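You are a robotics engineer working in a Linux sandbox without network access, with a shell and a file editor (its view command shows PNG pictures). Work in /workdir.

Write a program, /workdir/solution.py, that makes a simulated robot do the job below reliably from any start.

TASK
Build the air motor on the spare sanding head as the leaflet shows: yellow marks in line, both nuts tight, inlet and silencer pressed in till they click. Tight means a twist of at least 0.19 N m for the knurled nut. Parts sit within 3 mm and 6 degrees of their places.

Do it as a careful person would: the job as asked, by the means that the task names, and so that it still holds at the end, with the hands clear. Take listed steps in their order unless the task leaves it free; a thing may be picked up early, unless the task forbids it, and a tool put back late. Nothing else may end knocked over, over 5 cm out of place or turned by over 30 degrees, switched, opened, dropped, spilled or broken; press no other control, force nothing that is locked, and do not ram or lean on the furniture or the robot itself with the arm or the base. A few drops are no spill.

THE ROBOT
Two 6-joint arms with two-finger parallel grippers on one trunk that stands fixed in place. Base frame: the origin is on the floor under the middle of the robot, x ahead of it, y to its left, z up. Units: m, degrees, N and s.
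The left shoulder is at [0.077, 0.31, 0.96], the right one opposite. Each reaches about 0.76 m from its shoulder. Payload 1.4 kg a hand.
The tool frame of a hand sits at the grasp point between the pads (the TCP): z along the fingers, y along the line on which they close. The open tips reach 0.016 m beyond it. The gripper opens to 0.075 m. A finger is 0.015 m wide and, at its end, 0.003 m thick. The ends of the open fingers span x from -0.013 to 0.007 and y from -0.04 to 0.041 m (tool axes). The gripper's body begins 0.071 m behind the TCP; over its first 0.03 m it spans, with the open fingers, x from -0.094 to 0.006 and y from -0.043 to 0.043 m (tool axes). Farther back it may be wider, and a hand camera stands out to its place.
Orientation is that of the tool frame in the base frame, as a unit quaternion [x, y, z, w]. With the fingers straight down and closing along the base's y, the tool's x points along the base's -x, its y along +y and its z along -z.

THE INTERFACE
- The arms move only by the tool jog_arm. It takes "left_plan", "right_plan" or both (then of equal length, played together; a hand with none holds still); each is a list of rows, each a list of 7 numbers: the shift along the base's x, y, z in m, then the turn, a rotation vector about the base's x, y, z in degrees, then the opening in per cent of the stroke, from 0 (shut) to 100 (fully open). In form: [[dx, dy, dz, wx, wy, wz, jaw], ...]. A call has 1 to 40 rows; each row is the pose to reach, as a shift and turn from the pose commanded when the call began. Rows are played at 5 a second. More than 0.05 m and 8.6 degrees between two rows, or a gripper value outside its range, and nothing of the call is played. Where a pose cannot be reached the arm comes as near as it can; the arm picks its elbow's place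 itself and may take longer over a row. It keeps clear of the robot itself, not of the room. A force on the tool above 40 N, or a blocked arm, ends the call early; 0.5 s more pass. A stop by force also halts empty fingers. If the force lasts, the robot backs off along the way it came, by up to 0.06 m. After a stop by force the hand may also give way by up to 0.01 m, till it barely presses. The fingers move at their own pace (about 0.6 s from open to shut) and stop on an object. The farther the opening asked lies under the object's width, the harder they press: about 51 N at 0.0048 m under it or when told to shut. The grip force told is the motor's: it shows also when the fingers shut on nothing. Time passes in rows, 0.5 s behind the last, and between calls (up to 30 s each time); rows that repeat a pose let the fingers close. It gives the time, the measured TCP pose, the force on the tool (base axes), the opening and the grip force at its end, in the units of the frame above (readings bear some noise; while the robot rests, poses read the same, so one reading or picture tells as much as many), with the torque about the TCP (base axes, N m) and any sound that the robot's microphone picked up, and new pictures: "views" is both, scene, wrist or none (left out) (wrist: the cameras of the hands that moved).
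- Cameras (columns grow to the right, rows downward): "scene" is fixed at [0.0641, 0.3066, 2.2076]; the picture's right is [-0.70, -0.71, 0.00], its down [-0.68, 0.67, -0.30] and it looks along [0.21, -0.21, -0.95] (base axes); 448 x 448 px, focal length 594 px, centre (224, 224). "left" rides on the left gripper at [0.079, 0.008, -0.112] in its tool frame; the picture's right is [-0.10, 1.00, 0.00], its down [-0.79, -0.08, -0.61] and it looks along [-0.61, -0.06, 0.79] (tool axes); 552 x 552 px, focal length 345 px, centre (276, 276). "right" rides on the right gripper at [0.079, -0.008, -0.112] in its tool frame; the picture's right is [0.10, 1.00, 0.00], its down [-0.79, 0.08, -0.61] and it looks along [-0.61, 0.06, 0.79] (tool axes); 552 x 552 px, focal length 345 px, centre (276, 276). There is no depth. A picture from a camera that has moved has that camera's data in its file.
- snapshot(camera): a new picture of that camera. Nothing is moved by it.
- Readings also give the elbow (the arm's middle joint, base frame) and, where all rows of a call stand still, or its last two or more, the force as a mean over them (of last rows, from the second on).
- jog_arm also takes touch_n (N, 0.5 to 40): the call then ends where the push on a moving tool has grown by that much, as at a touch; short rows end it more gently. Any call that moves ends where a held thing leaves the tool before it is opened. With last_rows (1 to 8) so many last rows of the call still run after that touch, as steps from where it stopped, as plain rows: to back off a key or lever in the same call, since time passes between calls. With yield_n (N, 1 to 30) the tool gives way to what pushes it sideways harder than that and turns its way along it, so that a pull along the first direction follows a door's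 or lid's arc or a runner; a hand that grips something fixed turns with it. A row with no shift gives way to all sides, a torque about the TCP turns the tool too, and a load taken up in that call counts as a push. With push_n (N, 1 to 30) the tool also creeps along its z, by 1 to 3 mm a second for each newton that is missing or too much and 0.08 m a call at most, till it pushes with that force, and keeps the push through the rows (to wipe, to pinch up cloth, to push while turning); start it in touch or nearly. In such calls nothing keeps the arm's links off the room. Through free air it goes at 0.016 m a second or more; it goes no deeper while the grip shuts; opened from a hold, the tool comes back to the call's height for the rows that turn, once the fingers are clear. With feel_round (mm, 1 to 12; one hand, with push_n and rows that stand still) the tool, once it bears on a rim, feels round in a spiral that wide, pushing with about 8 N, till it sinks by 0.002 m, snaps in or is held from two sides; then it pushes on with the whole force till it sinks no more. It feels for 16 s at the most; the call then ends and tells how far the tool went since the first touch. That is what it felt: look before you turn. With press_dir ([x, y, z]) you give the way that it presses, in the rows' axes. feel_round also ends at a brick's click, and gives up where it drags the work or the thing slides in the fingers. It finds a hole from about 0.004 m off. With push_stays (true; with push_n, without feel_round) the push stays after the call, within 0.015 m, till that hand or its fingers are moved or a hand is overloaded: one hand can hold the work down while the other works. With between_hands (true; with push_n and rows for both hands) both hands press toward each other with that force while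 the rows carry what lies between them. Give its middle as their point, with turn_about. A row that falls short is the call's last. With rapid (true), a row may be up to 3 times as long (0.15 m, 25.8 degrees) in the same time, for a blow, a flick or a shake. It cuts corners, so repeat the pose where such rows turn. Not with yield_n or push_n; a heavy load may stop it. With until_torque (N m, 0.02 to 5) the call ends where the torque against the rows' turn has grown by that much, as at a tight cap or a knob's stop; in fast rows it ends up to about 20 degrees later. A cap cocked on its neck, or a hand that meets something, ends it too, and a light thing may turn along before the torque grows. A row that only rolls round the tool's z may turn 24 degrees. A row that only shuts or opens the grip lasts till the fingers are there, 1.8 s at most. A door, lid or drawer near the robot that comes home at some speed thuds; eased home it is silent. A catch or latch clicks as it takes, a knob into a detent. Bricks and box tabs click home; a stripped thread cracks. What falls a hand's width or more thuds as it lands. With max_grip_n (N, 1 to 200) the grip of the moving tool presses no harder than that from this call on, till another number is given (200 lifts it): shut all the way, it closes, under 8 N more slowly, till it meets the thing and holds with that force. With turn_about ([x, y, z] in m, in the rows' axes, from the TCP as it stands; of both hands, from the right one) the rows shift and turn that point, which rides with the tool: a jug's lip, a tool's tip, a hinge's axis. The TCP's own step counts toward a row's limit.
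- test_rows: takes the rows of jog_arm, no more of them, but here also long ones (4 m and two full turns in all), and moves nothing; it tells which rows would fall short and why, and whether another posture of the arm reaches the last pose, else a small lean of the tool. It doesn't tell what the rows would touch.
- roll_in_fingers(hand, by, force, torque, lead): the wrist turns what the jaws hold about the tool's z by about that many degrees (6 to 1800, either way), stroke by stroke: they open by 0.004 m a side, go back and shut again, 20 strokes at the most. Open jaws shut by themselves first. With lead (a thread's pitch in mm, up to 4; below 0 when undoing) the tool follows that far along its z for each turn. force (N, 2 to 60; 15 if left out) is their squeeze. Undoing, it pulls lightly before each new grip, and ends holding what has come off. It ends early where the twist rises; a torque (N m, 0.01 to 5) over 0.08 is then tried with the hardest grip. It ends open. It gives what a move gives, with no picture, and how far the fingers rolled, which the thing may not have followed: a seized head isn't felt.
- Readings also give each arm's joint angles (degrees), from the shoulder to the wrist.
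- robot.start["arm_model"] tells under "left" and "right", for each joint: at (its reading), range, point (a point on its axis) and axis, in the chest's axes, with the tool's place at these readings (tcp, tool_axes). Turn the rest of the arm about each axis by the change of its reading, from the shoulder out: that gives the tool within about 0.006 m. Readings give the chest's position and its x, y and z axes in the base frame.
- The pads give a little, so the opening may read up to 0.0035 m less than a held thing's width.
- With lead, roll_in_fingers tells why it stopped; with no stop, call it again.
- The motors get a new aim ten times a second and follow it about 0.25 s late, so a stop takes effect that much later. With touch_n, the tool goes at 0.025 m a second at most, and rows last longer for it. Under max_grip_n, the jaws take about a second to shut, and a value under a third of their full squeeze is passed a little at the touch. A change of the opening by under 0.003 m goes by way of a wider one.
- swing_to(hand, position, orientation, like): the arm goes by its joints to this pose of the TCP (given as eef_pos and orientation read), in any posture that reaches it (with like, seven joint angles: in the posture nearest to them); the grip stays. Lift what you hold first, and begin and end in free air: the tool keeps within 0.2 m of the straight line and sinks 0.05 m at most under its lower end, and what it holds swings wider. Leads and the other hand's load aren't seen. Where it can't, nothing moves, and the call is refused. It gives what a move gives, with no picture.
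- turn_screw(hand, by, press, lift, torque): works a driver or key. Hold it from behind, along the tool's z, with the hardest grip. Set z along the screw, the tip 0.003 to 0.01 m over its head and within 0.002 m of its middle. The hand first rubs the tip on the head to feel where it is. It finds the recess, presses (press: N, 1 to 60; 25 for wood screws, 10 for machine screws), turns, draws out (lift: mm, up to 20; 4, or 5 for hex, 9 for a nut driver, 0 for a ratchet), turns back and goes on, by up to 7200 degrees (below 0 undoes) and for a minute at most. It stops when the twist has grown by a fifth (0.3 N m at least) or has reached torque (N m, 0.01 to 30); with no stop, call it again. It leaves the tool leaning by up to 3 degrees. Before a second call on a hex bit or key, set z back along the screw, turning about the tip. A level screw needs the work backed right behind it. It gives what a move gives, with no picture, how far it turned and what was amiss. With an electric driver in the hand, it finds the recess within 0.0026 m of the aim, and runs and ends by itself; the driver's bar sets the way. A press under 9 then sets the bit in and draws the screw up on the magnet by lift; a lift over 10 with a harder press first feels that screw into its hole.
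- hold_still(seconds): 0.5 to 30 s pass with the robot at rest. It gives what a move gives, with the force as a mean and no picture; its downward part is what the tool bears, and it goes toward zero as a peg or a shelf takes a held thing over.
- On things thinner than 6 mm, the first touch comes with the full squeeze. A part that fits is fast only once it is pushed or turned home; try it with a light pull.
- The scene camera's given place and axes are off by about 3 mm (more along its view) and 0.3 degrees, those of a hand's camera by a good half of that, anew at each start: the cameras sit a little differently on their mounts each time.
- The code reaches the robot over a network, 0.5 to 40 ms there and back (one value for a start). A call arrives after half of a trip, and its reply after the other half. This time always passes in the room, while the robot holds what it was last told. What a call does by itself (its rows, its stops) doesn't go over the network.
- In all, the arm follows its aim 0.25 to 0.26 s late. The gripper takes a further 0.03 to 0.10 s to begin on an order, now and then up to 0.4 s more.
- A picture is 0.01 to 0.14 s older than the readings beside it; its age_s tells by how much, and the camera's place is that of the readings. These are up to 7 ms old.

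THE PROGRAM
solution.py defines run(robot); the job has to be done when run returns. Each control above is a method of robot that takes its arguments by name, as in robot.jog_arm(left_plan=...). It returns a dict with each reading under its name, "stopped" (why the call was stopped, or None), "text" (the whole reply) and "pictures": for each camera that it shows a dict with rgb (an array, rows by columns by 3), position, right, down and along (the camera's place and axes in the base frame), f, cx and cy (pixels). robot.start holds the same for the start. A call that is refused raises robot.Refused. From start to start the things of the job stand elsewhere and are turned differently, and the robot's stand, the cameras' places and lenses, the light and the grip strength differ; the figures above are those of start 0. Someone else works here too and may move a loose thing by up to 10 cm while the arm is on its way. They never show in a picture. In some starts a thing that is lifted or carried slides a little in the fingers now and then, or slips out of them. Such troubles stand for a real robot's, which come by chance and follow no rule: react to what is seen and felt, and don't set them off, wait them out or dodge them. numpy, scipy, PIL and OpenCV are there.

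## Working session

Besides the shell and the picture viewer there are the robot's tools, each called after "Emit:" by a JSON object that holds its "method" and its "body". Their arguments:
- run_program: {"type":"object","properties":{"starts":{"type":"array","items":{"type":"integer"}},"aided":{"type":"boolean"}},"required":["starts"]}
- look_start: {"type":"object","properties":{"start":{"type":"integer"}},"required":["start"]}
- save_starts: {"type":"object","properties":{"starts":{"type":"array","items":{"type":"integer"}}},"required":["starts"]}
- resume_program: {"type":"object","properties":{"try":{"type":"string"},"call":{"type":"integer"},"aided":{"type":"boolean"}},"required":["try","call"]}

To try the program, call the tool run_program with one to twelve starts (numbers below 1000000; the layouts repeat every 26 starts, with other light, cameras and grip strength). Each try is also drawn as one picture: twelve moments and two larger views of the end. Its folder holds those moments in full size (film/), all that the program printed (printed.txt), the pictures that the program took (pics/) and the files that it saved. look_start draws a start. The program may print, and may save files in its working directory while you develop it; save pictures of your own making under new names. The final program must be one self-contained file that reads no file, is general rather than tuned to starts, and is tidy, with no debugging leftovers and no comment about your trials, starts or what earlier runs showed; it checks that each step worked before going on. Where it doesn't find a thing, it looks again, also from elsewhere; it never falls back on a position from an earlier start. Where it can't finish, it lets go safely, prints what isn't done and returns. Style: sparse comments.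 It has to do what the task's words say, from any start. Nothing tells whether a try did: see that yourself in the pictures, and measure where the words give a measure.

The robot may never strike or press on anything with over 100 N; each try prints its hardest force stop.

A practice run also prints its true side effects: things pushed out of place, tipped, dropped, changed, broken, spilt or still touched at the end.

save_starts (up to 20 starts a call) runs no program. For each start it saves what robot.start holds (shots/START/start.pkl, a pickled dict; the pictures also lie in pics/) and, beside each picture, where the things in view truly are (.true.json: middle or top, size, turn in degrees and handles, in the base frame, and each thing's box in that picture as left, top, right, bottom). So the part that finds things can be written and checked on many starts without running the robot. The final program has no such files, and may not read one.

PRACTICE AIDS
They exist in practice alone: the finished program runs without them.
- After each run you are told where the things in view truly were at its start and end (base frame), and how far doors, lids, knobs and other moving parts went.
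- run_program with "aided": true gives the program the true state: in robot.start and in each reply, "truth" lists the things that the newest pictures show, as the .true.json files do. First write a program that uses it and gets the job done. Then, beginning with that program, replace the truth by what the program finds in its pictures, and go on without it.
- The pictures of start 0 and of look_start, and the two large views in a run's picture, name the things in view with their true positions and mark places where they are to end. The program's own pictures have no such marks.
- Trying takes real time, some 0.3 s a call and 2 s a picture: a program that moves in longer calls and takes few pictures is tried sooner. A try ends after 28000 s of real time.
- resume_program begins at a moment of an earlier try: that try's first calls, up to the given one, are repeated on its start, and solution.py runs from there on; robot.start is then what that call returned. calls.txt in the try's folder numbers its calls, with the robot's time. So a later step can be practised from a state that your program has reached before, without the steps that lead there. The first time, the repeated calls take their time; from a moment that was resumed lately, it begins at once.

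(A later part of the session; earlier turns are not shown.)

View /workdir/view/a.png

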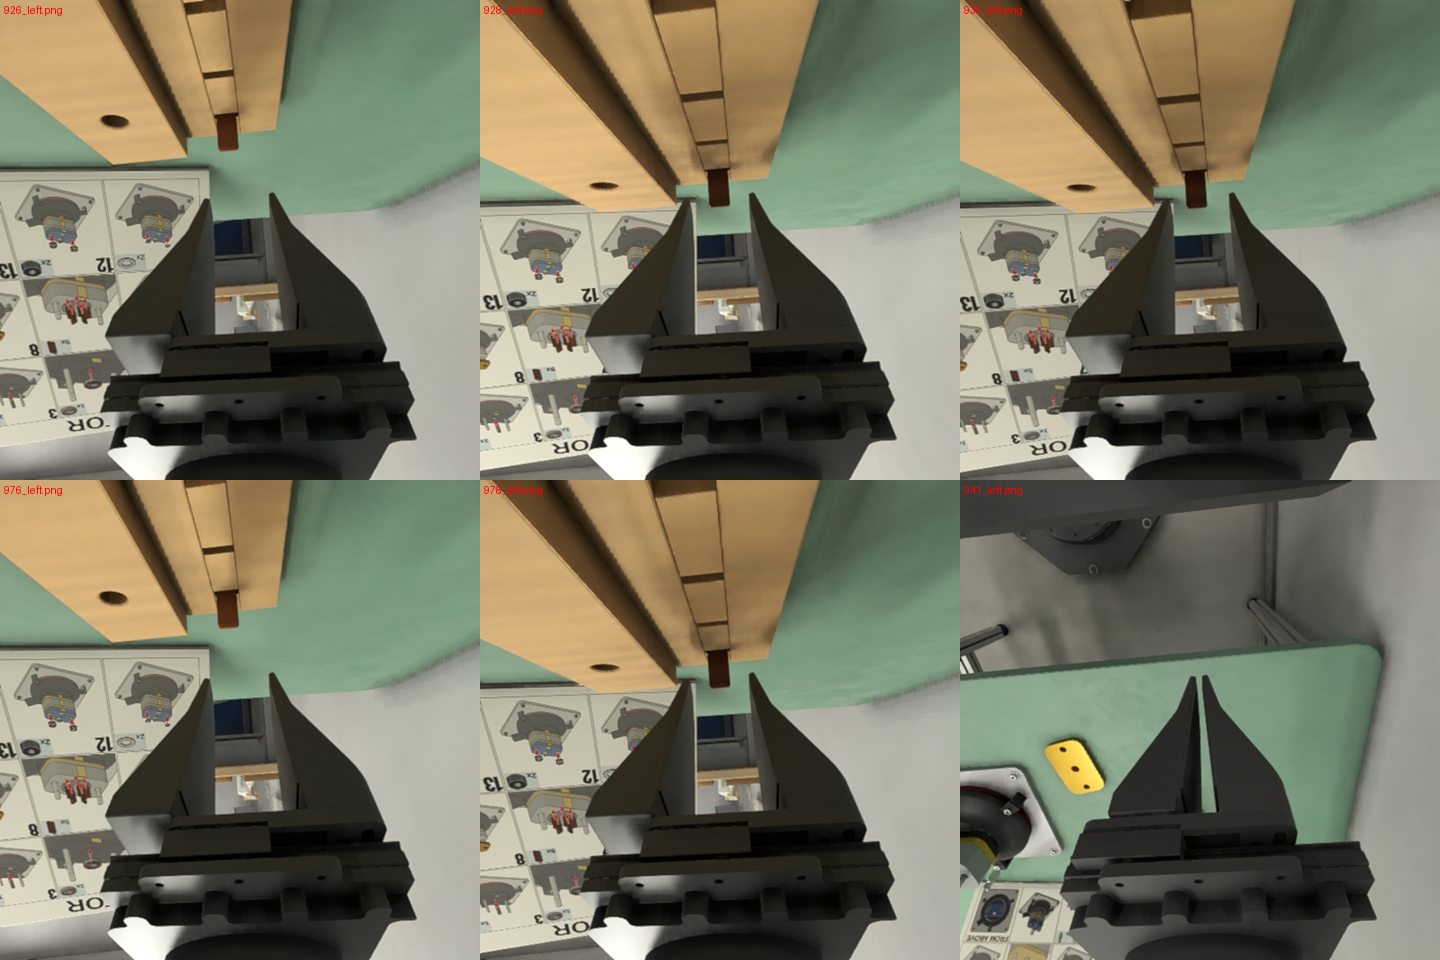

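```bash
cd /workdir; cat src/i_locate.py; diff <(sed -n '/^def fit_holder/,/^def fit_held/p' dev/final_045.py.txt) <(sed -n '/^def fit_holder/,/^def fit_held/p' solution.py); sed -n '/^def fit_resting/,/^def /p' dev/final_045.py.txt
```

```text
# ---------------------------------------------------------------- placing known things in pictures

def best_fit(fits):
    return max(fits, key=lambda fit: fit.merit)


def fit_resting(views, part, radius, in_holder=False):
    """A part that rests near its last known pose, on the table or in a holder whose pose is known."""
    wide, angular = radius > 8 * MM, part.kind not in ROUND or toppled(part.pose) % 180 > 0
    if in_holder:
        start = search(views, part.shape, part.pose, 4 * MM, 0.4 * MM)[0]
        freedom = spread(1.5, 0.2, 2, 4 * angular) if toppled(part.pose) or part.kind != "vane" else spread(1.5, 0.2, 0.5, 0)
        return best_fit(Fit(views, part.shape, part.pose, freedom, start=T) for T in (start, part.pose))
    found = [search(views, part.shape, nudged(part.pose, [0, 0, z * MM, 0, 0, a * DEG]), radius, max(0.5 * MM, radius / 16))
             for z in ((-4, 0, 4) if wide else (0,)) for a in ((-4, 0, 4) if wide and angular else (0,))]
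    starts = [T for T, _ in sorted(found, key=lambda f: -f[1])[:3]] + [part.pose]
    freedom = spread(radius / MM / 2, 2.5 if wide else 1.5, 0.5, 4 * angular)
    fit = best_fit(Fit(views, part.shape, part.pose, freedom, (4, 3, 2, 1.5), start) for start in starts)
    if wide and fit.support < 0.62 and part.kind in ("bearing", "plate", "cylinder", "cover") and not awry(part):
        leaning = fit_leaning(views, part, radius)
        return leaning if leaning.support > max(fit.support + 0.12, 0.6) else fit
    return fit


def fit_leaning(views, part, radius):
    """A flat part that has come to lie with one side up on something else."""
    fits, level = [], upright(part.pose)
    for tilt, way in itertools.product((7, 15, 24), np.arange(8) * np.pi / 4):
        turned = turned_about(level, level[:3, 3], tilt * DEG * rot_z(way)[:3, 0])
        guess = search(views, part.shape, shift(*part.middle[:2], TABLE_Z) @ resting(part.shape, turned), radius, radius / 12)[0]
        fits.append(Fit(views, part.shape, guess, spread(4, 3, 6, 4), (6, 4, 3, 2, 1.5)))
    return best_fit(fits)


def fit_held(views, shape, own, in_hand, loose):
    """A part between the fingers of the hand that took the own view; if loose, it may have slid and swung in them."""
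    guess, R = own.tool @ in_hand, own.tool[:3, :3]
    lever = guess[:3, 3] - apply(own.tool, FINGERTIP * 0.8)
    axes = np.block([[R * MM, np.cross(R.T, lever).T * DEG], [np.zeros((3, 3)), R * DEG]])
    flat = shape.height < 3 * MM
    if flat:
        axes[:3] = np.hstack([rot_z(yaw_of(own.tool @ rot_z(np.pi / 2)) + np.pi / 2)[:3, :3] * [1.5, 1, 0.6] * MM, np.zeros((3, 3))])
    if flat or not loose:
        fit = Fit(views, shape, guess, axes * [0.8, 0.5, 0.8, 1, 2, 1], (3, 2, 1.5))
    else:
        freedom = axes * [3, 0.8, 3, 1.5, 4, 1.5]
        fit = Fit(views, shape, guess, freedom, (5, 4, 3, 2, 1.5))
        sight = unit(fit.pose[:3, 3] - own.camera[:3, 3])
        fit = best_fit([fit] + [Fit(views, shape, guess, freedom, start=shift(*(d * MM * sight)) @ fit.pose) for d in (-8, -4, 4, 8)])
    slides = (0,) if flat else (-4, 0, 4)
    for swings, doubtful, convincing in (((-13, 0, 13), 0.65, 0), ((-55, -41, -27, 27, 41, 55), 0.55, 0.58)):
        if loose and fit.support < doubtful:
            freedom = axes * [3 - 2 * flat, 0.8, 3 - 2 * flat, 1.5, 0.7 * max(swings), 1.5]
            fits = [Fit(views, shape, guess, freedom, (5, 3, 2, 1.5), nudged(guess, axes @ [x, 0, z, 0, a, 0]))
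                    for x, z, a in itertools.product(slides, slides, swings)]
            fit = best_fit([fit] + [other for other in fits if other.support > convincing])
    return fit


def fit_seated(views, part, seat, highest):
    """A part somewhere on the upright line over its seat."""
    if not GRIPS[part.kind].symmetry:
        seat = seat @ rot_z(yaw_of(inv(seat) @ part.pose))
    heights = np.arange(0, highest + 2 * MM, 1.5 * MM)
    scores = [edge_scores(views, part.shape, shift(z=z) @ seat, np.zeros((1, 4)))[0] for z in heights]
    heights = {0.0, *heights[np.argsort(scores)[-3:]]}
    fit = best_fit(Fit(views, part.shape, shift(z=z) @ seat, spread(0.7, 1.5, 1.5, 3)) for z in heights)
    if part.kind == "bearing" and fit.support < 0.75:
        cocked = [shift(z=z * MM) @ seat @ rot_z(a * DEG) @ rot_x(14 * DEG) for z in (3, 6, 9) for a in range(0, 360, 60)]
        fit = best_fit([fit] + [Fit(views, part.shape, T, spread(1.5, 2, 6, 0)) for T in cocked])
    return fit


def place_camera(view, head):
    """Corrects a view's camera by the head in it."""
    arm, fits = view.arm, []
    J = jacobian(arm.hand, arm.q, apply(arm.into_base, head[:3, 3]))
    for reach, slack in ((4, 0.8), (10, 3)):
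        marks, start = screw_marks(view, head, 4), head
        if len(marks) < 2 or fits:
            start = search([view], HEAD, head, reach * MM, reach / 10 * MM)[0]
            marks = screw_marks(view, start, 3)
        freedom = np.hstack([J * 0.12 * DEG, slack * spread(1, 1, 0.06, 0.06)])
        fits.append(Fit([view], HEAD, head, freedom, (5, 3, 2, 1.5), start, marks))
        if fits[-1].support > 0.7:
            break
    fit = max(fits, key=lambda fit: fit.support + 0.05 * (fit is fits[0]))
    log('   camera', arm.hand[0], (gap(fit.pose @ shift(z=.12), head @ shift(z=.12)) / U).round(1), round(fit.support, 2), fit.count, len(marks), level=2)  #D
    if fit.support > 0.4:
        view.camera = head @ inv(fit.pose) @ view.camera


def refit_mate(views, mate):
    """Corrects the pose of a part on the motor that has some play."""
    if mate.kind == "rotor":
        found = sorted((search(views, ROTOR_TOP, mate.pose @ rot_z(a * DEG), 3 * MM, 0.5 * MM) for a in range(-32, 33, 8)), key=lambda f: -f[1])
        fit = best_fit(Fit(views, ROTOR_TOP, mate.pose, spread(1.2, 0.3, 0.3, 15), (3, 2, 1.5), T) for T, _ in found[:3])
    else:
        fit = Fit(views, mate.shape, mate.pose, spread(0.5, 0.3, 2 if mate.kind == "shaft" else 0.3, 1), (3, 2, 1.5))
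    log('  mate', (gap(fit.pose, mate.pose) / U).round(1), round(fit.support, 2), fit.count, level=2)  #D
    if fit.support > 0.45 and fit.count > 20:
        mate.pose = fit.pose


def slots_of(rotor):
    return [upright(rotor.pose) @ rot_z(72 * k * DEG) for k in range(5)]


def brown_shares(views, rotor, expected):
    """How brown (0 to 1) the rotor's top is along each slot and between the slots; where it is hardly seen, as expected."""
    turns = [slot @ rot_z(a * DEG) for slot in slots_of(rotor) for a in (-4, 0, 4, 26, 36, 46)]
    points = np.array([apply(T, box(np.arange(12.5, 19), (0,), (29.8,))) for T in turns])
    total, weights = 0.1 * np.column_stack([expected, np.zeros(5)]), 0.1
    for view in views:
        seen = view.shows(points.reshape(-1, 3)).reshape(points.shape[:2])
        tones = sample(view.tones, view.project(points))
        warmth = (2 * np.log(tones[..., 0] / tones[..., 1]) * seen).sum(1) / np.maximum(seen.sum(1), 1)
        if seen.mean() > 0.3:
            brown = np.clip((warmth - np.percentile(warmth[seen.any(1)], 30)) / 0.3, 0, 1) * seen.any(1)
            sight = view.camera[:3, 3] - points.mean((0, 1))
            weight = (0.2 * sight[2] / norm(sight) ** 2) ** 2 * seen.reshape(5, 2, -1).mean(2) ** 2
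            total, weights = total + weight * brown.reshape(5, 2, 3).max(2), weights + weight
    return (total / weights).T


def fit_holder(view, holder, radius):
    """The block or the board, which stand flat on the table."""
    level = shift(*holder.pose[:2, 3], TABLE_Z) @ rot_z(yaw_of(holder.pose))
    starts = [search([view], holder.shape, level @ rot_z(a * DEG), radius, max(0.5 * MM, radius / 16))[0]
              for a in ((-4, 0, 4) if radius > 8 * MM else (0,))]
    freedom = spread(radius / MM / 2, 0.8, 0.3, 4)
    return best_fit(Fit([view], holder.shape, level, freedom, (4, 3, 2, 1.5), start) for start in starts + [holder.pose])
0a1,1031
> def fit_holder(view, holder, radius):
>     """The block or the board, which stand flat on the table."""
>     level = shift(*holder.pose[:2, 3], TABLE_Z) @ rot_z(yaw_of(holder.pose))
>     starts = [search([view], holder.shape, level @ rot_z(a * DEG), radius, max(0.5 * MM, radius / 16))[0]
>               for a in ((-4, 0, 4) if radius > 8 * MM else (0,))]
>     freedom = spread(radius / MM / 2, 0.8, 0.3, 4)
>     return best_fit(Fit([view], holder.shape, level, freedom, (4, 3, 2, 1.5), start) for start in starts + [holder.pose])
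> 
> 
> # ---------------------------------------------------------------- choosing grasps
> 
> # width and height of the fingertips (mm), squeeze (N), weight (N), angle after which the part looks the same (degrees)
> Grip = collections.namedtuple("Grip", "width height squeeze weight symmetry")
> GRIPS = {
>     "bearing": Grip(26, 3.5, 45, 0.3, 0), "shaft": Grip(10, 44, 25, 0.4, 0), "plate": Grip(58, 2.5, 45, 3.9, 180),
>     "rotor": Grip(40, 10, 30, 2.2, 0), "cylinder": Grip(58, 10, 45, 2.8, 360), "vane": Grip(10.8, 22, 30, 0, 180),
>     "cover": Grip(58, 4, 45, 2.1, 360), "washer": Grip(17, -6, 18, 0, 0), "nut": Grip(24.5, 7, 20, 0.2, 0),
>     "inlet": Grip(15, 15, 40, 0.2, 0), "silencer": Grip(16, 18, 40, 0.1, 0),
> }
> PRESS_RADII = {"bearing": 9.5, "plate": 20, "rotor": 14, "cylinder": 26.5, "cover": 21, "washer": 6.5, "nut": 8}
> Grasp = collections.namedtuple("Grasp", "score arm tool opening")
> WORKABLE, GOOD, FAR = 0.3, 0.9, 0.54
> 
> 
> def grip_width(kind, hold):
>     """How wide a part is along the line on which the fingers close."""
>     axis = np.abs(hold[:3, 1]).argmax()
>     return np.ptp(SHAPES[kind].cloud[:, axis]) if axis == 2 or (kind, axis) == ("vane", 1) else GRIPS[kind].width * MM
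> 
> 
> def heading(arm, point):
>     return np.arctan2(*(point - arm_base(arm.hand))[1::-1])
> 
> 
> def distance_from(arm, point):
>     return norm((point - arm_base(arm.hand))[:2])
> 
> 
> def spins(kind, T, arm, step=15):
>     """The turns about a part's axis that leave it as it is; for a round part they set out from the arm's heading."""
>     if toppled(T) % 180:
>         return [np.eye(4)] + [rot_z(np.pi)] * (kind == "nut")
>     first = 0 if GRIPS[kind].symmetry else heading(arm, T[:3, 3]) - yaw_of(T)
>     return [rot_z(first + a * DEG) for a in range(0, 360, GRIPS[kind].symmetry or step)]
> 
> 
> def pinch(height, pitch, offset=0.0, azimuth=np.pi / 2, inset=3.5):
>     """The tool's pose, in a part's frame, with the lowest corner of the fingertips at that height.
> 
>     Leaning fingers reach so many millimetres farther, which keeps the part's axis well within their pads.
>     """
>     along = inset * MM * np.clip(pitch / (25 * DEG), -1, 1)
>     lift = 6 * MM * np.sin(abs(pitch)) - along * np.sin(pitch)
>     return shift(0, offset, height + lift) @ tool_turn(azimuth, pitch) @ shift(-along, 0, -FINGERTIP[2])
> 
> 
> def overview(hold):
>     """How well the hand's camera still looks down on the motor when it holds an upright part so."""
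>     return np.interp(np.arctan2(-hold[2, 0], -hold[2, 2]) / DEG, (53, 68), (1, 0.15))
> 
> 
> def holds(kind, fallen=0):
>     """Ways to hold a part that stands or has fallen over, each with a factor that tells how well it is liked."""
>     grip = GRIPS[kind]
>     if fallen:
>         stance = lying(SHAPES[kind], fallen)
>         _, y, z = apply(stance, (grip.height + 3) * MM * UP)
>         found = [(inv(stance) @ pinch(max(z - 6 * MM, 0.2 * MM), pitch * DEG, y, azimuth * DEG), 1 - abs(pitch) / 300)
>                  for pitch in range(-35, 46, 5) for azimuth in (90, -90)]
>         return [(hold, liking * (overview(hold) if kind == "vane" else 1)) for hold, liking in found]
>     if kind == "washer":
>         return [(pinch(height * MM, pitch * DEG), liking * (1 - abs(pitch) / 300 - max(pitch - 15, 0) / 70))
>                 for pitch in range(-40, 46, 5) for height, liking in ((grip.height, 1), (0.5, 0.4))]
>     offsets = (0, -10, 10, -20, 20) if grip.width > 50 else (0,)
>     azimuths = (90, -90) if grip.symmetry == 360 else (90,)
>     lifts = (0, 6) if kind in FITTINGS + ("rotor", "cylinder") else (0, 4.5) if kind == "nut" else (0,)
>     inset = {"shaft": 7.5, "silencer": 7, "inlet": 5}.get(kind, 3.5)
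>     return [(pinch((grip.height + lift) * MM, pitch * DEG, offset * MM, azimuth * DEG, inset),
>              (1 - (offset / 32) ** 2 - abs(pitch) / 300) * (1 - lift / 24))
>             for pitch, offset, azimuth, lift in itertools.product(range(-40, 61, 5), offsets, azimuths, lifts)]
> 
> 
> def holds_by_the_ends(part):
>     """Ways to take a part that lies on its side by its two ends, which serve only to put it down elsewhere."""
>     if toppled(part.pose) != 90 or part.kind not in TOPPLES or part.shape.height > 0.06:
>         return []
>     level = inv(part.pose) @ shift(*part.middle) @ rot_z(np.arctan2(part.pose[1, 2], part.pose[0, 2]))
>     depth = min(6 * MM, max(0.3 * np.ptp(part.cloud[:, 2]), 1.3 * MM))
>     return [(level @ pinch(-depth, pitch * DEG, 0, azimuth * DEG), 0.6) for pitch in range(-30, 46, 10) for azimuth in (90, -90)]
> 
> 
> def righting(part):
>     """Holds on a part that lies awry, and ways to turn it so far that it drops onto its underside when let go."""
>     if on_edge(part.kind, part.pose):
>         across = part.pose[:3, 1 if part.kind == "vane" else 2]
>         leans = np.outer((40, -40)[:1 + (part.kind not in MARKS)], unit(np.cross(across, UP)))
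>         height, offsets = max(GRIPS[part.kind].width / 2 - 18, -1.5), (0,)
>     else:
>         across, height = part.pose[:3, 0], -2
>         angle, offsets = (73, (0,)) if part.kind == "nut" else (108, (-22, 22))
>         leans = np.outer((angle, -angle), across)
>     level = inv(part.pose) @ shift(*part.middle) @ rot_z(np.arctan2(across[1], across[0]))
>     return ([(level @ pinch(height * MM, pitch * DEG, offset * MM, azimuth * DEG), 1.0)
>              for pitch, offset, azimuth in itertools.product(range(-35, 46, 5), offsets, (90, -90))],
>             [turned_about(part.pose, part.middle, lean * DEG) for lean in leans])
> 
> 
> def best_pick(space, kind, T, hold):
>     """The best way to take a part at T with the given hold."""
>     best, width = Grasp(0.0, space.arm, None, 0), grip_width(kind, hold)
>     for spin in spins(kind, T, space.arm, 5 if distance_from(space.arm, T[:3, 3]) > FAR else 15):
>         tool = T @ spin @ hold
>         for play, liking in ((18 * MM, 1.0), (9 * MM, 0.6)):
>             opening = min(width + play, FULL_OPENING)
>             score = liking * space.comfort(tool, opening)
>             for rise in (0.015, 0.035):
>                 if score > best.score:
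>                     q = space.arm.reach(shift(z=rise) @ tool)
>                     score = min(score, liking * space.clearance(q, opening, footing=True))
>             if score > best.score and kind == "washer":
>                 score = min(score, 1.5 * space.clearance(space.arm.inverse(tool), width - 2 * MM, footing=True))
>                 score *= 1 if space.grounded(tool, opening) else 0.3
>             if score > best.score:
< truncated lines 257-916 >
... 
>     def fetch(self, place):
>         """Takes up a part so that it can go to the place; if need be, it is first freed, drawn nearer or put down another way."""
>         kind = place.kind
>         for arm in self.arms:
>             if arm.held and arm.held.kind == kind and place.best(self.space(arm), inv(arm.in_hand), 5)[0] > 0:
>                 return arm
>             if arm.held:
>                 self.unload(arm)
>         scores = functools.lru_cache(None)(lambda fallen: place_scores([self.space(arm) for arm in self.arms], place, fallen))
>         if not scores(0):
>             raise Failure(f"no hand reaches the place of the {kind}")
>         detours = 0
>         for _ in range(14):
>             options = [Option(self, part, scores) for part in self.things if part.kind == kind and not part.built]
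>             if not options:
>                 raise Lost(f"no {kind} is to be seen")
>             option = max(options, key=lambda o: o.urgency)
>             part, grasp = option.part, option.grasp
>             near = min(self.arms, key=lambda arm: distance_from(arm, part.middle))
>             if option.riders or awry(part):
>                 self.set_aside((option.riders + [part])[0])
>                 continue
>             far = distance_from(near, part.middle) > FAR and not graspable(option.spaces[near], kind, part.pose, 0.45)
>             if far and kind not in TIPPY and self.rake(near, part):
>                 continue
>             if detours < 2 and grasp.score < min(WORKABLE if kind in (*TIPPY, "washer") or detours else GOOD, 0.8 * scores(0)[0][0]):
>                 first, stop = self.plan_detour(option, 1.25 * grasp.score)
>                 if stop:
>                     self.pick(part, first)
>                     self.put_down(first.arm, stop)
>                     detours += 1
>                     continue
>             if not grasp.arm:
>                 break
>             self.pick(part, grasp)
>             return grasp.arm
>         raise Failure(f"no grasp takes the {kind} to its place")
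> 
>     def insert(self, place):
>         """Fetches a part and leads it into its place, without letting go; if that fails, the other hand watches from elsewhere."""
>         arm = self.fetch(place)
>         part, hold, space = arm.held, inv(arm.in_hand), self.space(arm)
>         _, seat, drop = place.best(space, hold, 5)
>         if seat is None:
>             raise Failure(f"the {part.kind} cannot be put in as it is held")
>         entry = shift(z=place.entry) @ seat
>         on_mate = inv(place.mate.pose) @ entry if place.mate else entry
>         postures = [arm.reach(shift(z=z) @ seat @ hold) for z in (place.entry + 3 * MM, drop, place.entry + 0.04)]
>         clear = shift(z=max(place.entry + 0.02, self.at(0, 0, STUD_TOP + 14)[2, 3] - seat[2, 3])) @ seat @ hold
>         depth = 4.2 * MM if part.kind == "washer" else np.interp(place.entry - drop, (3 * MM, 7 * MM), (0.8 * MM, 3.8 * MM))
>         for again, (radii, doubt) in enumerate(ROUNDS):
>             self.watch(arm, entry[:3, 3], postures, part, elsewhere=again > 0)
>             self.travel(arm, arm.reach(clear))
>             arm.land(shift(z=9 * MM) @ entry @ inv(arm.in_hand))
>             engaged = self.engage(arm, on_mate, depth, place.mate, radii, doubt * MM)
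>             if engaged:
>                 break
>             arm.go(shift(z=clear[2, 3] - arm.tool[2, 3]) @ arm.tool)
>         else:
>             raise Failure(f"the {part.kind} did not go in")
>         carried, seat = engaged[0], shift(z=-place.entry) @ engaged[1]
>         if part.kind == "rotor":
>             seat[:3, 3] = place.pose[:3, 3]
>         self.slide(arm, carried, shift(z=drop) @ seat)
>         return arm, carried, seat
> 
>     def leave(self, arm, carried):
>         part = arm.held
>         top = max(self.at(0, 0, STUD_TOP)[2, 3], (arm.tool @ carried)[2, 3] + part.shape.height)
>         self.let_go(arm, carried, top + 0.015 - apply(arm.tool, FINGERTIP)[2])
>         part.built = True
>         return part
> 
>     def stack(self, kind, y, z, entry, drops, mate=None):
>         place = Place(kind, self.at(0, y, z), entry, drops, mate and self.built(mate)[0])
>         arm, carried, seat = self.insert(place)
>         return self.leave(arm, carried), place.pose @ rot_z(yaw_of(inv(self.head) @ seat)), place.entry
> 
>     def vane_place(self, rotor):
>         """The handiest free slot, across from the vane block, and the moves that then bring the next one there."""
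>         side = -1 if any(t.kind == "block" and t.pose[1, 3] < self.head[1, 3] for t in self.things) else 1
>         arm = max(self.arms, key=lambda a: (bool(a.held and a.held.kind == "vane"), SIDE[a.hand] == side))
>         choice = [inv(arm.in_hand)] if arm.held and arm.held.kind == "vane" else [hold for hold, _ in holds("vane")]
>         slots = [s for s in slots_of(rotor) if all(flat_distance(s @ shift(15 * MM), v.pose) > 9 * MM for v in self.built("vane"))]
>         slots.sort(key=lambda s: abs(wrap(yaw_of(s) + side * 114 * DEG)))
>         space, options = self.space(arm), []
>         for slot, end in itertools.product(slots, (177, 166, 150, None)):
>             angle = wrap(-side * end * DEG - yaw_of(slot)) if end and len(slots) > 1 else 0.0
>             turns = [slot @ rot_z(a) @ inv(slot) for a in np.linspace(0, angle, 2 + int(abs(angle) / (4 * DEG)))]
>             play = 3.1 + 2.1 * np.cos(yaw_of(inv(self.head) @ slot))
>             place = Place("vane", slot @ shift((14.3 + min(play / 2, 1.3)) * MM), 30, (23, 25), rotor, turns[::-8])
>             options.append((min(max(place.best(space, hold)[0] for hold in choice), 0.4), place, turns))
>         return max(options, key=lambda option: option[0])[1:]
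> 
>     def vane(self, count):
>         """Puts a vane into a free slot, so that there are so many, and with it turns the rotor on to the next slot."""
>         if len(self.built("vane")) >= count:
>             return
>         rotor = self.built("rotor")[0]
>         self.built("shaft")[0].pose = shift(*rotor.pose[:2, 3], self.at(0, 0, 58)[2, 3])
>         place, turns = self.vane_place(rotor)
>         arm, carried, seat = self.insert(place)
>         arm.follow([arm.reach(shift(z=16 * MM) @ move @ seat @ inv(carried)) for move in turns])
>         for thing in [rotor] + self.built("vane"):
>             thing.pose = turns[-1] @ thing.pose
>         seat, carried = turns[-1] @ seat, self.locate_held(arm, False)
>         if arm.held.pose[2, 3] - seat[2, 3] > place.entry - 2.5 * MM:
>             raise Failure("the vane came out of its slot")
>         vane = self.leave(arm, carried)
>         for _ in range(3):
>             fit = self.inspect(vane, seat, place.entry)
>             height = (vane.pose[2, 3] - seat[2, 3]) * (fit.count > 30 and fit.support > 0.6)
>             if not 2.5 * MM < height < 26 * MM:
>                 break
>             self.press(vane, height)
>         vane.pose = seat
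>         if height > 2.5 * MM or not self.read_rotor():
>             self.things.remove(vane)
>         if len(self.built("vane")) < count:
>             raise Lost("the vane is not in its slot")
> 
>     def tighten(self, y):
>         """Runs a nut down stroke by stroke; near its seat the strokes go in short pieces, till the twist is there."""
>         seat, opening = self.at(0, y, 138), 34 * MM
>         nut = min(self.built("nut"), key=lambda t: flat_distance(t.pose, seat))
>         arm, hold, last, first = best_sweep([self.space(a, [nut]) for a in self.arms], seat[:3, 3], opening)
>         if first - last < 20 * DEG:
>             raise Failure("no hand has room to turn the nut")
>         height = nut.pose[2, 3] - seat[2, 3]
> 
>         def tool(angle, rise=0.0):
>             return shift(*seat[:3, 3]) @ shift(z=max(height, 0) + rise) @ rot_z(angle) @ hold
> 
>         def arc(a, b):
>             return np.linspace(a, b, 2 + int(abs(a - b) / (7.5 * DEG)))[1:]
> 
>         self.watch(arm, seat[:3, 3], [arm.reach(tool(a, z)) for a in np.r_[0, np.linspace(first, last, 9)] for z in (0, 0.035)], nut)
>         self.travel(arm, arm.reach(tool(0, 0.035)), opening)
>         arm.land(tool(0), 0.025)
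>         angle, idle, squeeze, near = 0.0, [0.06], 34, False
>         for stroke in range(70):
>             near = near or height < 0.8 * MM
>             begin, end = np.clip((first, last), -35 * DEG, 35 * DEG) if near else (first, last)
>             arm.follow([arm.reach(tool(a)) for a in arc(angle, begin)], ease=True)
>             if stroke % 4 == 3:
>                 self.inspect(nut, seat, 0.012)
>                 height = nut.pose[2, 3] - seat[2, 3]
>                 near = near and height < 1.5 * MM
>             arm.grip(0, squeeze if near else 20)
>             arm.force, arm.force_point = -3 * UP * (height > 6.5 * MM), FINGERTIP
>             angles, twists = arc(begin, end), []
>             for piece in np.array_split(angles, max(len(angles) // 2, 1) if near else 1):
>                 arm.follow([arm.reach(tool(a)) for a in piece])
>                 angle = piece[-1]
>                 twists.append(arm.twist(seat[:3, 3]) - np.median(idle))
>                 if twists[-1] > NUT_TWIST or arm.width < 0.02 or np.sum(np.greater(twists, NUT_TWIST / 2)) > 2:
>                     break
>             tight, resisted = near and twists[-1] > NUT_TWIST, max(twists) > NUT_TWIST / 2 or arm.width < 0.02
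>             arm.force = np.zeros(3)
>             arm.relax()
>             arm.grip(opening)
>             if tight:
>                 arm.go(tool(angle, 0.035))
>                 self.inspect(nut, seat, 0.012)
>                 if nut.pose[2, 3] - seat[2, 3] > 1.5 * MM:
>                     raise Failure("the nut binds above its seat")
>                 return
>             if resisted:
>                 near, squeeze = True, min(squeeze + 8 * near, 60)
>             else:
>                 height -= (begin - angle) / (2 * np.pi) * THREAD_PITCH
>                 idle += [twists[-1] + np.median(idle)] * (not near)
>         raise Failure("the nut does not get tight")
> 
>     def fitting(self, kind, x):
>         def clicked():
>             return any("snap" in sound or "click" in sound for sound in arm.heard)
> 
>         cover = self.built("cover")[0]
>         for arm in self.arms:
>             arm.heard.clear()
>         arm, carried, seat = self.insert(Place(kind, upright(cover.pose) @ shift(x * MM, 0, 16 * MM), 11, (0,), cover))
>         for push in (6, 12, 20, 26):
>             if not clicked():
>                 carried = self.locate_held(arm, True)
>                 if arm.held.pose[2, 3] - seat[2, 3] > 8 * MM:
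>                     raise Failure(f"the {kind} is not in its port")
>                 arm.force, arm.force_point = -push * UP, carried[:3, 3]
>                 arm.go(seat @ rot_z(yaw_of(inv(seat) @ arm.held.pose)) @ inv(carried))
>         part = self.leave(arm, carried)
>         return None if clicked() else (part, seat @ shift(z=MM), 0.012)
> 
>     def carry_out(self, step):
>         """Does a step. If it gives back a part and its seat, that is checked, and the step is done again if the part is gone."""
>         for _ in range(3):
>             placed = self.attempt(step)
>             if not placed or self.attempt(functools.partial(self.settle, *placed)):
>                 return
>             self.things.remove(placed[0])
>             self.recover()
>         raise Failure("the part does not stay in its place")
> 
>     def steps(self):
>         do = functools.partial
>         return {
>             "lower bearing": do(self.stack, "bearing", 0, 62, 8, (5,)),
>             "shaft": do(self.stack, "shaft", 0, 58, 12, (1,)),
>             "lower end plate": do(self.stack, "plate", 0, 70, 81, (1, 10, 20)),
>             "rotor": do(self.stack, "rotor", 0, 80, 48, (1, 8), "shaft"),
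>             "cylinder": do(self.stack, "cylinder", 0, 80, 71, (1, 8)),
>             **{f"vane {count}": do(self.vane, count) for count in range(1, 6)},
>             "upper end plate": do(self.stack, "plate", 0, 110, 41, (1,)),
>             "upper bearing": do(self.stack, "bearing", 0, 120, 8, (1,), "shaft"),
>             "cover": do(self.stack, "cover", 0, 120, 31, (1,)),
>             "left washer": do(self.stack, "washer", STUD_Y, 136, 15, (9, 10.5)),
>             "right washer": do(self.stack, "washer", -STUD_Y, 136, 15, (9, 10.5)),
>             "left nut": do(self.stack, "nut", STUD_Y, 145.5, 5.5, (0,)),
>             "tightening the left nut": do(self.tighten, STUD_Y),
>             "right nut": do(self.stack, "nut", -STUD_Y, 145.5, 5.5, (0,)),
>             "tightening the right nut": do(self.tighten, -STUD_Y),
>             "inlet": do(self.fitting, "inlet", -16),
>             "silencer": do(self.fitting, "silencer", 16),
>         }
> 
>     def stand_back(self):
>         """Empties the hands and takes them clear of the work."""
>         for arm in sorted(self.arms, key=lambda a: -a.tool[2, 3]):
>             try:
>                 self.withdraw(arm)
>                 self.empty(arm)
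>             except Failure as trouble:
>                 print(f"the {arm.hand} hand may not be clear: {trouble}")
> 
> 
> def run(robot):
>     job = Job(robot)
>     left_to_do = job.steps()
>     try:
>         job.survey()
>         for name, step in list(left_to_do.items()):
>             job.carry_out(step)
>             del left_to_do[name]
>     except Exception as trouble:
>         print(f"Stopped: {trouble}. Not done: {', '.join(left_to_do)}.")
>     else:
>         print("The motor is built.")
>     if len(job.things) > 1:
>         job.stand_back()
def fit_resting(views, part, radius, in_holder=False):
    """A part that rests near its last known pose, on the table or in a holder whose pose is known."""
    wide, angular = radius > 8 * MM, part.kind not in ROUND or toppled(part.pose) % 180 > 0
    if in_holder:
        start = search(views, part.shape, part.pose, 4 * MM, 0.4 * MM)[0]
        return best_fit(Fit(views, part.shape, part.pose, spread(1.5, 0.2, 2, 4 * angular), start=T) for T in (start, part.pose))
    found = [search(views, part.shape, nudged(part.pose, [0, 0, z * MM, 0, 0, a * DEG]), radius, max(0.5 * MM, radius / 16))
             for z in ((-4, 0, 4) if wide else (0,)) for a in ((-4, 0, 4) if wide and angular else (0,))]
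    starts = [T for T, _ in sorted(found, key=lambda f: -f[1])[:3]] + [part.pose]
    freedom = spread(radius / MM / 2, 2.5 if wide else 1.5, 0.5, 4 * angular)
    fit = best_fit(Fit(views, part.shape, part.pose, freedom, (4, 3, 2, 1.5), start) for start in starts)
    if wide and fit.support < 0.62 and part.kind in ("bearing", "plate", "cylinder", "cover") and not awry(part):
        leaning = fit_leaning(views, part, radius)
        return leaning if leaning.support > max(fit.support + 0.12, 0.6) else fit
    return fit


def fit_leaning(views, part, radius):
```

View /workdir/runs/049_start185/film.png

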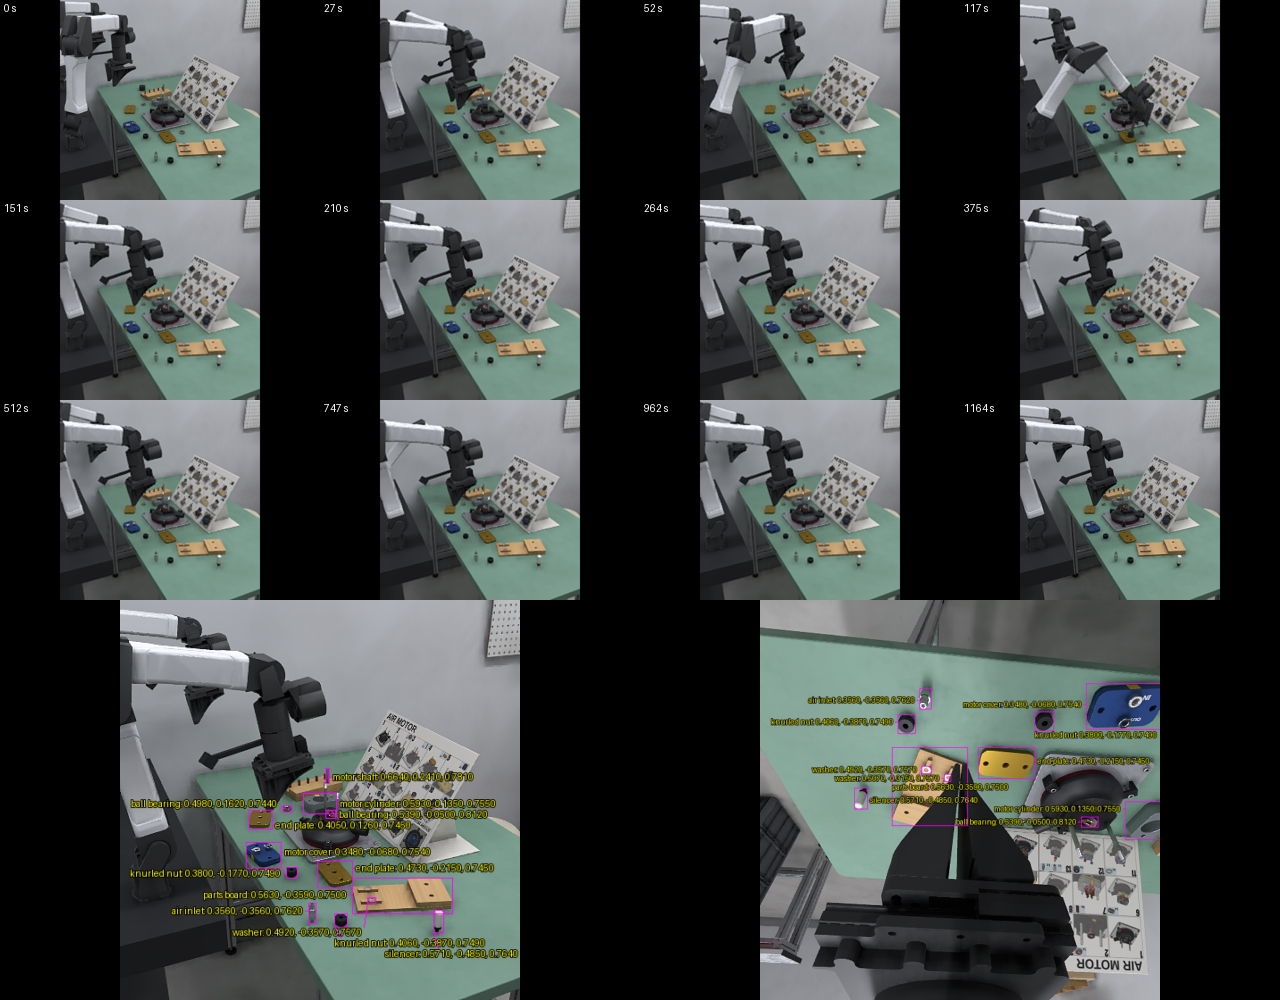

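```bash
cd /workdir; cat src/d_vision.py
```

```text
# ---------------------------------------------------------------- pictures

CAMERA_MOUNT = {
    "left": pose([0.079, 0.0077, -0.1125], turn([-0.4964, -0.5475, 1.6013])),
    "right": pose([0.079, -0.0077, -0.1125], turn([-0.5336, -0.4839, 1.4151])),
}


def sample(image, pixels):
    grid = pixels.astype(np.float32)
    return cv2.remap(image, grid[..., 0], grid[..., 1], cv2.INTER_LINEAR, borderMode=cv2.BORDER_REPLICATE)


def redness(tones):
    return np.clip((2 * np.log(tones[..., 0] / tones[..., 1]) - 0.02) / 0.12, 0, 1)


def change(difference, inner, tint):
    """How strong an edge is; the edge of a tinted thing counts only if that tint lies inside it."""
    return norm(difference) if tint is None else redness(inner) * np.sqrt(norm(difference) * np.maximum(2 * difference @ tint, 0))


class View:
    """A hand camera's picture, with the pose that the camera truly had."""

    def __init__(self, picture, camera, mount, opening):
        self.rgb, self.focal = picture["rgb"], picture["f"]
        self.centre = np.array([picture["cx"], picture["cy"]]) - 0.5
        self.camera, self.mount, self.hand = camera, mount, hand_shape(opening)
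        self.screens = []

    @property
    def tool(self):
        return self.camera @ inv(self.mount)

    def tones(self):
        return cv2.GaussianBlur(np.sqrt(self.rgb.astype(np.float32) + 8), (0, 0), 0.6)

    def clear(self):
        """The pixels that the camera's own hand leaves free."""
        hand = self.covered([apply(self.tool, corners) for corners in self.hand.pieces + [box((-94, 8), (-47, 47), (-56, -88))]], 12)
        return np.pad(~hand[3:-3, 3:-3], 3)

    def covered(self, bodies, border):
        """The pixels on and round convex bodies, each given by its corners."""
        mask = np.zeros(self.rgb.shape[:2], np.uint8)
        for corners in bodies:
            corners = corners[(corners - self.camera[:3, 3]) @ self.camera[:3, 2] > 0.02]
            if len(corners):
                hull = cv2.convexHull(np.round(self.project(corners)).astype(np.int32))
                cv2.fillConvexPoly(mask, hull, 1)
                cv2.polylines(mask, [hull], True, 1, border)
        return mask > 0

    def project(self, points, camera=None):
        camera = self.camera if camera is None else camera
        local = (points - camera[:3, 3]) @ camera[:3, :3]
        return self.centre + self.focal * local[..., :2] / np.maximum(local[..., 2:], 1e-3)

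    def rays(self, pixels):
        flat = (np.asarray(pixels) - self.centre) / self.focal
        return unit(np.concatenate([flat, np.ones_like(flat[..., :1])], -1) @ self.camera[:3, :3].T)

    def on_level(self, pixels, z):
        rays = self.rays(pixels)
        return self.camera[:3, 3] + rays * (z - self.camera[2, 3]) / np.minimum(rays[..., 2:], -1e-3)

    def shows(self, points, of=None):
        seen = (np.abs(self.project(points) - self.centre) < self.centre - 3).all(1)
        for shape, T in ([(self.hand, self.tool)] if self.hand else []) + self.screens:
            if seen.any() and shape is not of:
                into = inv(T)
                seen[seen] = ~shape.hides(apply(into, self.camera[:3, 3]), apply(into, points[seen]), -0.2 * MM)
        return seen

    def edges(self, shape, T):
        """The shape's edge points in sight (its own frame), their pixels and their normals in the picture."""
        local, tangents = shape.edges(apply(inv(T), self.camera[:3, 3]))
        seen = self.shows(apply(T, local), shape)
        local, tangents = local[seen], tangents[seen]
        pixels = self.project(apply(T, local))
        along = unit(self.project(apply(T, local + 1e-4 * tangents)) - pixels)
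        normals = along[:, ::-1] * [1, -1]
        outward = ((pixels - self.project(apply(T, shape.centre))) * normals).sum(1, keepdims=True) >= 0
        return local, pixels, np.where(outward, normals, -normals)

    def contrast(self, pixels, normals, offsets, tint):
        """How sharply the picture changes across each edge, at offsets along its normal."""
        along = normals[:, None, ::-1] * [1, -1]
        line = pixels[:, None] + offsets[:, None] * normals[:, None]
        a, b, c, d = (sample(self.tones, line + i * 0.6 * normals[:, None] + j * along)
                      for i, j in ((1, 0.7), (1, -0.7), (-1, 0.7), (-1, -0.7)))
        inner = sample(self.tones, line - 1.5 * normals[:, None])
        return np.maximum(change(c + d - a - b, inner, tint) / 2.4 - 0.25 * norm(a - b + c - d), 0)

    def find_edges(self, pixels, normals, reach, tint=None):
        """For each edge point the offset of the likeliest edge near it, and how far to trust that."""
        offsets = np.arange(-np.ceil(2 * reach) - 1, np.ceil(2 * reach) + 2) / 2
        strength = self.contrast(pixels, normals, offsets, tint)
        left, middle, right = strength[:, :-2], strength[:, 1:-1], strength[:, 2:]
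        merit = np.sqrt(middle) * ((middle >= left) & (middle > right)) * np.exp(-0.8 * (offsets[1:-1] / reach) ** 2)
        best = np.arange(len(pixels)), merit.argmax(1)
        fine = 0.25 * (left[best] - right[best]) / np.minimum(left[best] + right[best] - 2 * middle[best], -1e-6)
        trust = np.clip((middle[best] - 0.12) / 0.4, 0, 1) * (merit[best] > 0)
        return offsets[1:-1][best[1]] + np.clip(fine, -0.3, 0.3), trust


def edge_scores(views, shape, T, moves):
    """How well the shape's edges lie on edges of the pictures after each move (x, y, z, yaw)."""
    total, count = np.zeros(len(moves)), 0
    for view in views:
        local, _, normals = view.edges(shape, T)
        if len(local) < 6:
            continue
        stride = 1 + len(local) // 120
        arms, normals = local[::stride] @ T[:3, :3].T, normals[::stride]
        points = T[:3, 3] + moves[:, None, :3] + arms + moves[:, None, 3:] * np.cross(UP, arms)
        pixels, along = view.project(points), normals[:, ::-1] * [1, -1]
        across, lengthwise = (sample(view.tones, pixels - d) - sample(view.tones, pixels + d) for d in (normals, along))
        strength = np.maximum(change(across, sample(view.tones, pixels - 1.2 * normals), shape.tint) - 1.2 * norm(lengthwise), 0)
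        total += (strength / (strength + 0.8)).sum(1)
        count += len(arms)
    return total / max(count, 1)


def search(views, shape, T, radius, step):
    """The best level shift of the shape within the radius, and its score."""
    ticks = np.arange(-int(radius / step), int(radius / step) + 1) * step
    moves = np.array([(x, y, 0, 0) for x in ticks for y in ticks if np.hypot(x, y) <= radius])
    scores = edge_scores(views, shape, T, moves)
    best = np.argmax(scores * (1 - 0.1 * (norm(moves) / radius) ** 2))
    return shift(*moves[best, :3]) @ T, scores[best]


def pixel_jacobian(view, points, pivot):
    """How the points' pixels move when they shift and turn about the pivot."""
    R = view.camera[:3, :3]
    local = (points - view.camera[:3, 3]) @ R
    slopes = view.focal / local[:, 2, None, None] * (R.T[:2] - (local[:, :2] / local[:, 2:])[:, :, None] * R.T[2])
    return np.concatenate([slopes, np.cross((points - pivot)[:, None], slopes)], axis=2)


class Fit:
    """A shape's pose fitted to edges. The columns of freedom span how far it may lie from the guess."""

    def __init__(self, views, shape, guess, freedom, reaches=(4, 3, 2, 1.5), start=None, marks=None):
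        self.pose = guess if start is None else start
        x = np.linalg.lstsq(freedom, gap(self.pose, guess), rcond=None)[0]
        self.support, self.count, information = 0.0, 0, np.eye(len(x))
        for reach in reaches:
            J, error, trust = self.measure(views, shape, reach, marks)
            self.count = len(error)
            if self.count < 6:
                break
            J, step = J @ freedom, np.zeros(len(x))
            for scale in (reach / 2, reach / 3, reach / 4):
                weight = trust / (1 + ((error - J @ step) / scale) ** 2) ** 1.5
                information = J.T @ (weight[:, None] * J) + np.eye(len(x))
                step = np.linalg.solve(information, J.T @ (weight * error) - x)
            x = x + step
            self.pose = nudged(guess, freedom @ x)
            self.support = np.mean(np.minimum(2 * trust, 1) * (np.abs(error - J @ step) < 0.9))
        self.covariance = freedom @ np.linalg.inv(information) @ freedom.T
        self.surprise = norm(x)
        self.merit = (self.support - 0.4) * self.count - 0.3 * self.surprise ** 2
        axis = apply(self.pose, np.outer(np.linspace(0.05, 0.95, 12), shape.height * UP))
        for view in views if shape.tint is not None else ():
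            self.merit += (2 * redness(sample(view.tones, view.project(axis[None]))[0]) - 1) @ view.shows(axis, shape)

    def measure(self, views, shape, reach, marks):
        rows, pivot = [np.zeros((0, 8))], self.pose[:3, 3]
        for view in views:
            local, pixels, normals = view.edges(shape, self.pose)
            if len(local):
                J = np.einsum("ni,nij->nj", normals, pixel_jacobian(view, apply(self.pose, local), pivot))
                rows.append(np.column_stack([J, *view.find_edges(pixels, normals, reach, shape.tint)]))
        if marks:
            points = apply(self.pose, [point for point, _ in marks])
            error = np.array([pixel for _, pixel in marks]) - views[0].project(points)
            J = pixel_jacobian(views[0], points, pivot).reshape(-1, 6)
            rows.append(np.column_stack([J, error.ravel(), np.full(len(J), 40.0)]))
        rows = np.vstack(rows)
        return rows[:, :6], rows[:, 6], rows[:, 7]


def spread(level, height, tilt, yaw):
    """Freedom of a pose, in millimetres and degrees."""
    return np.diag([level * MM, level * MM, height * MM, tilt * DEG, tilt * DEG, yaw * DEG]) + 1e-9 * np.eye(6)
```

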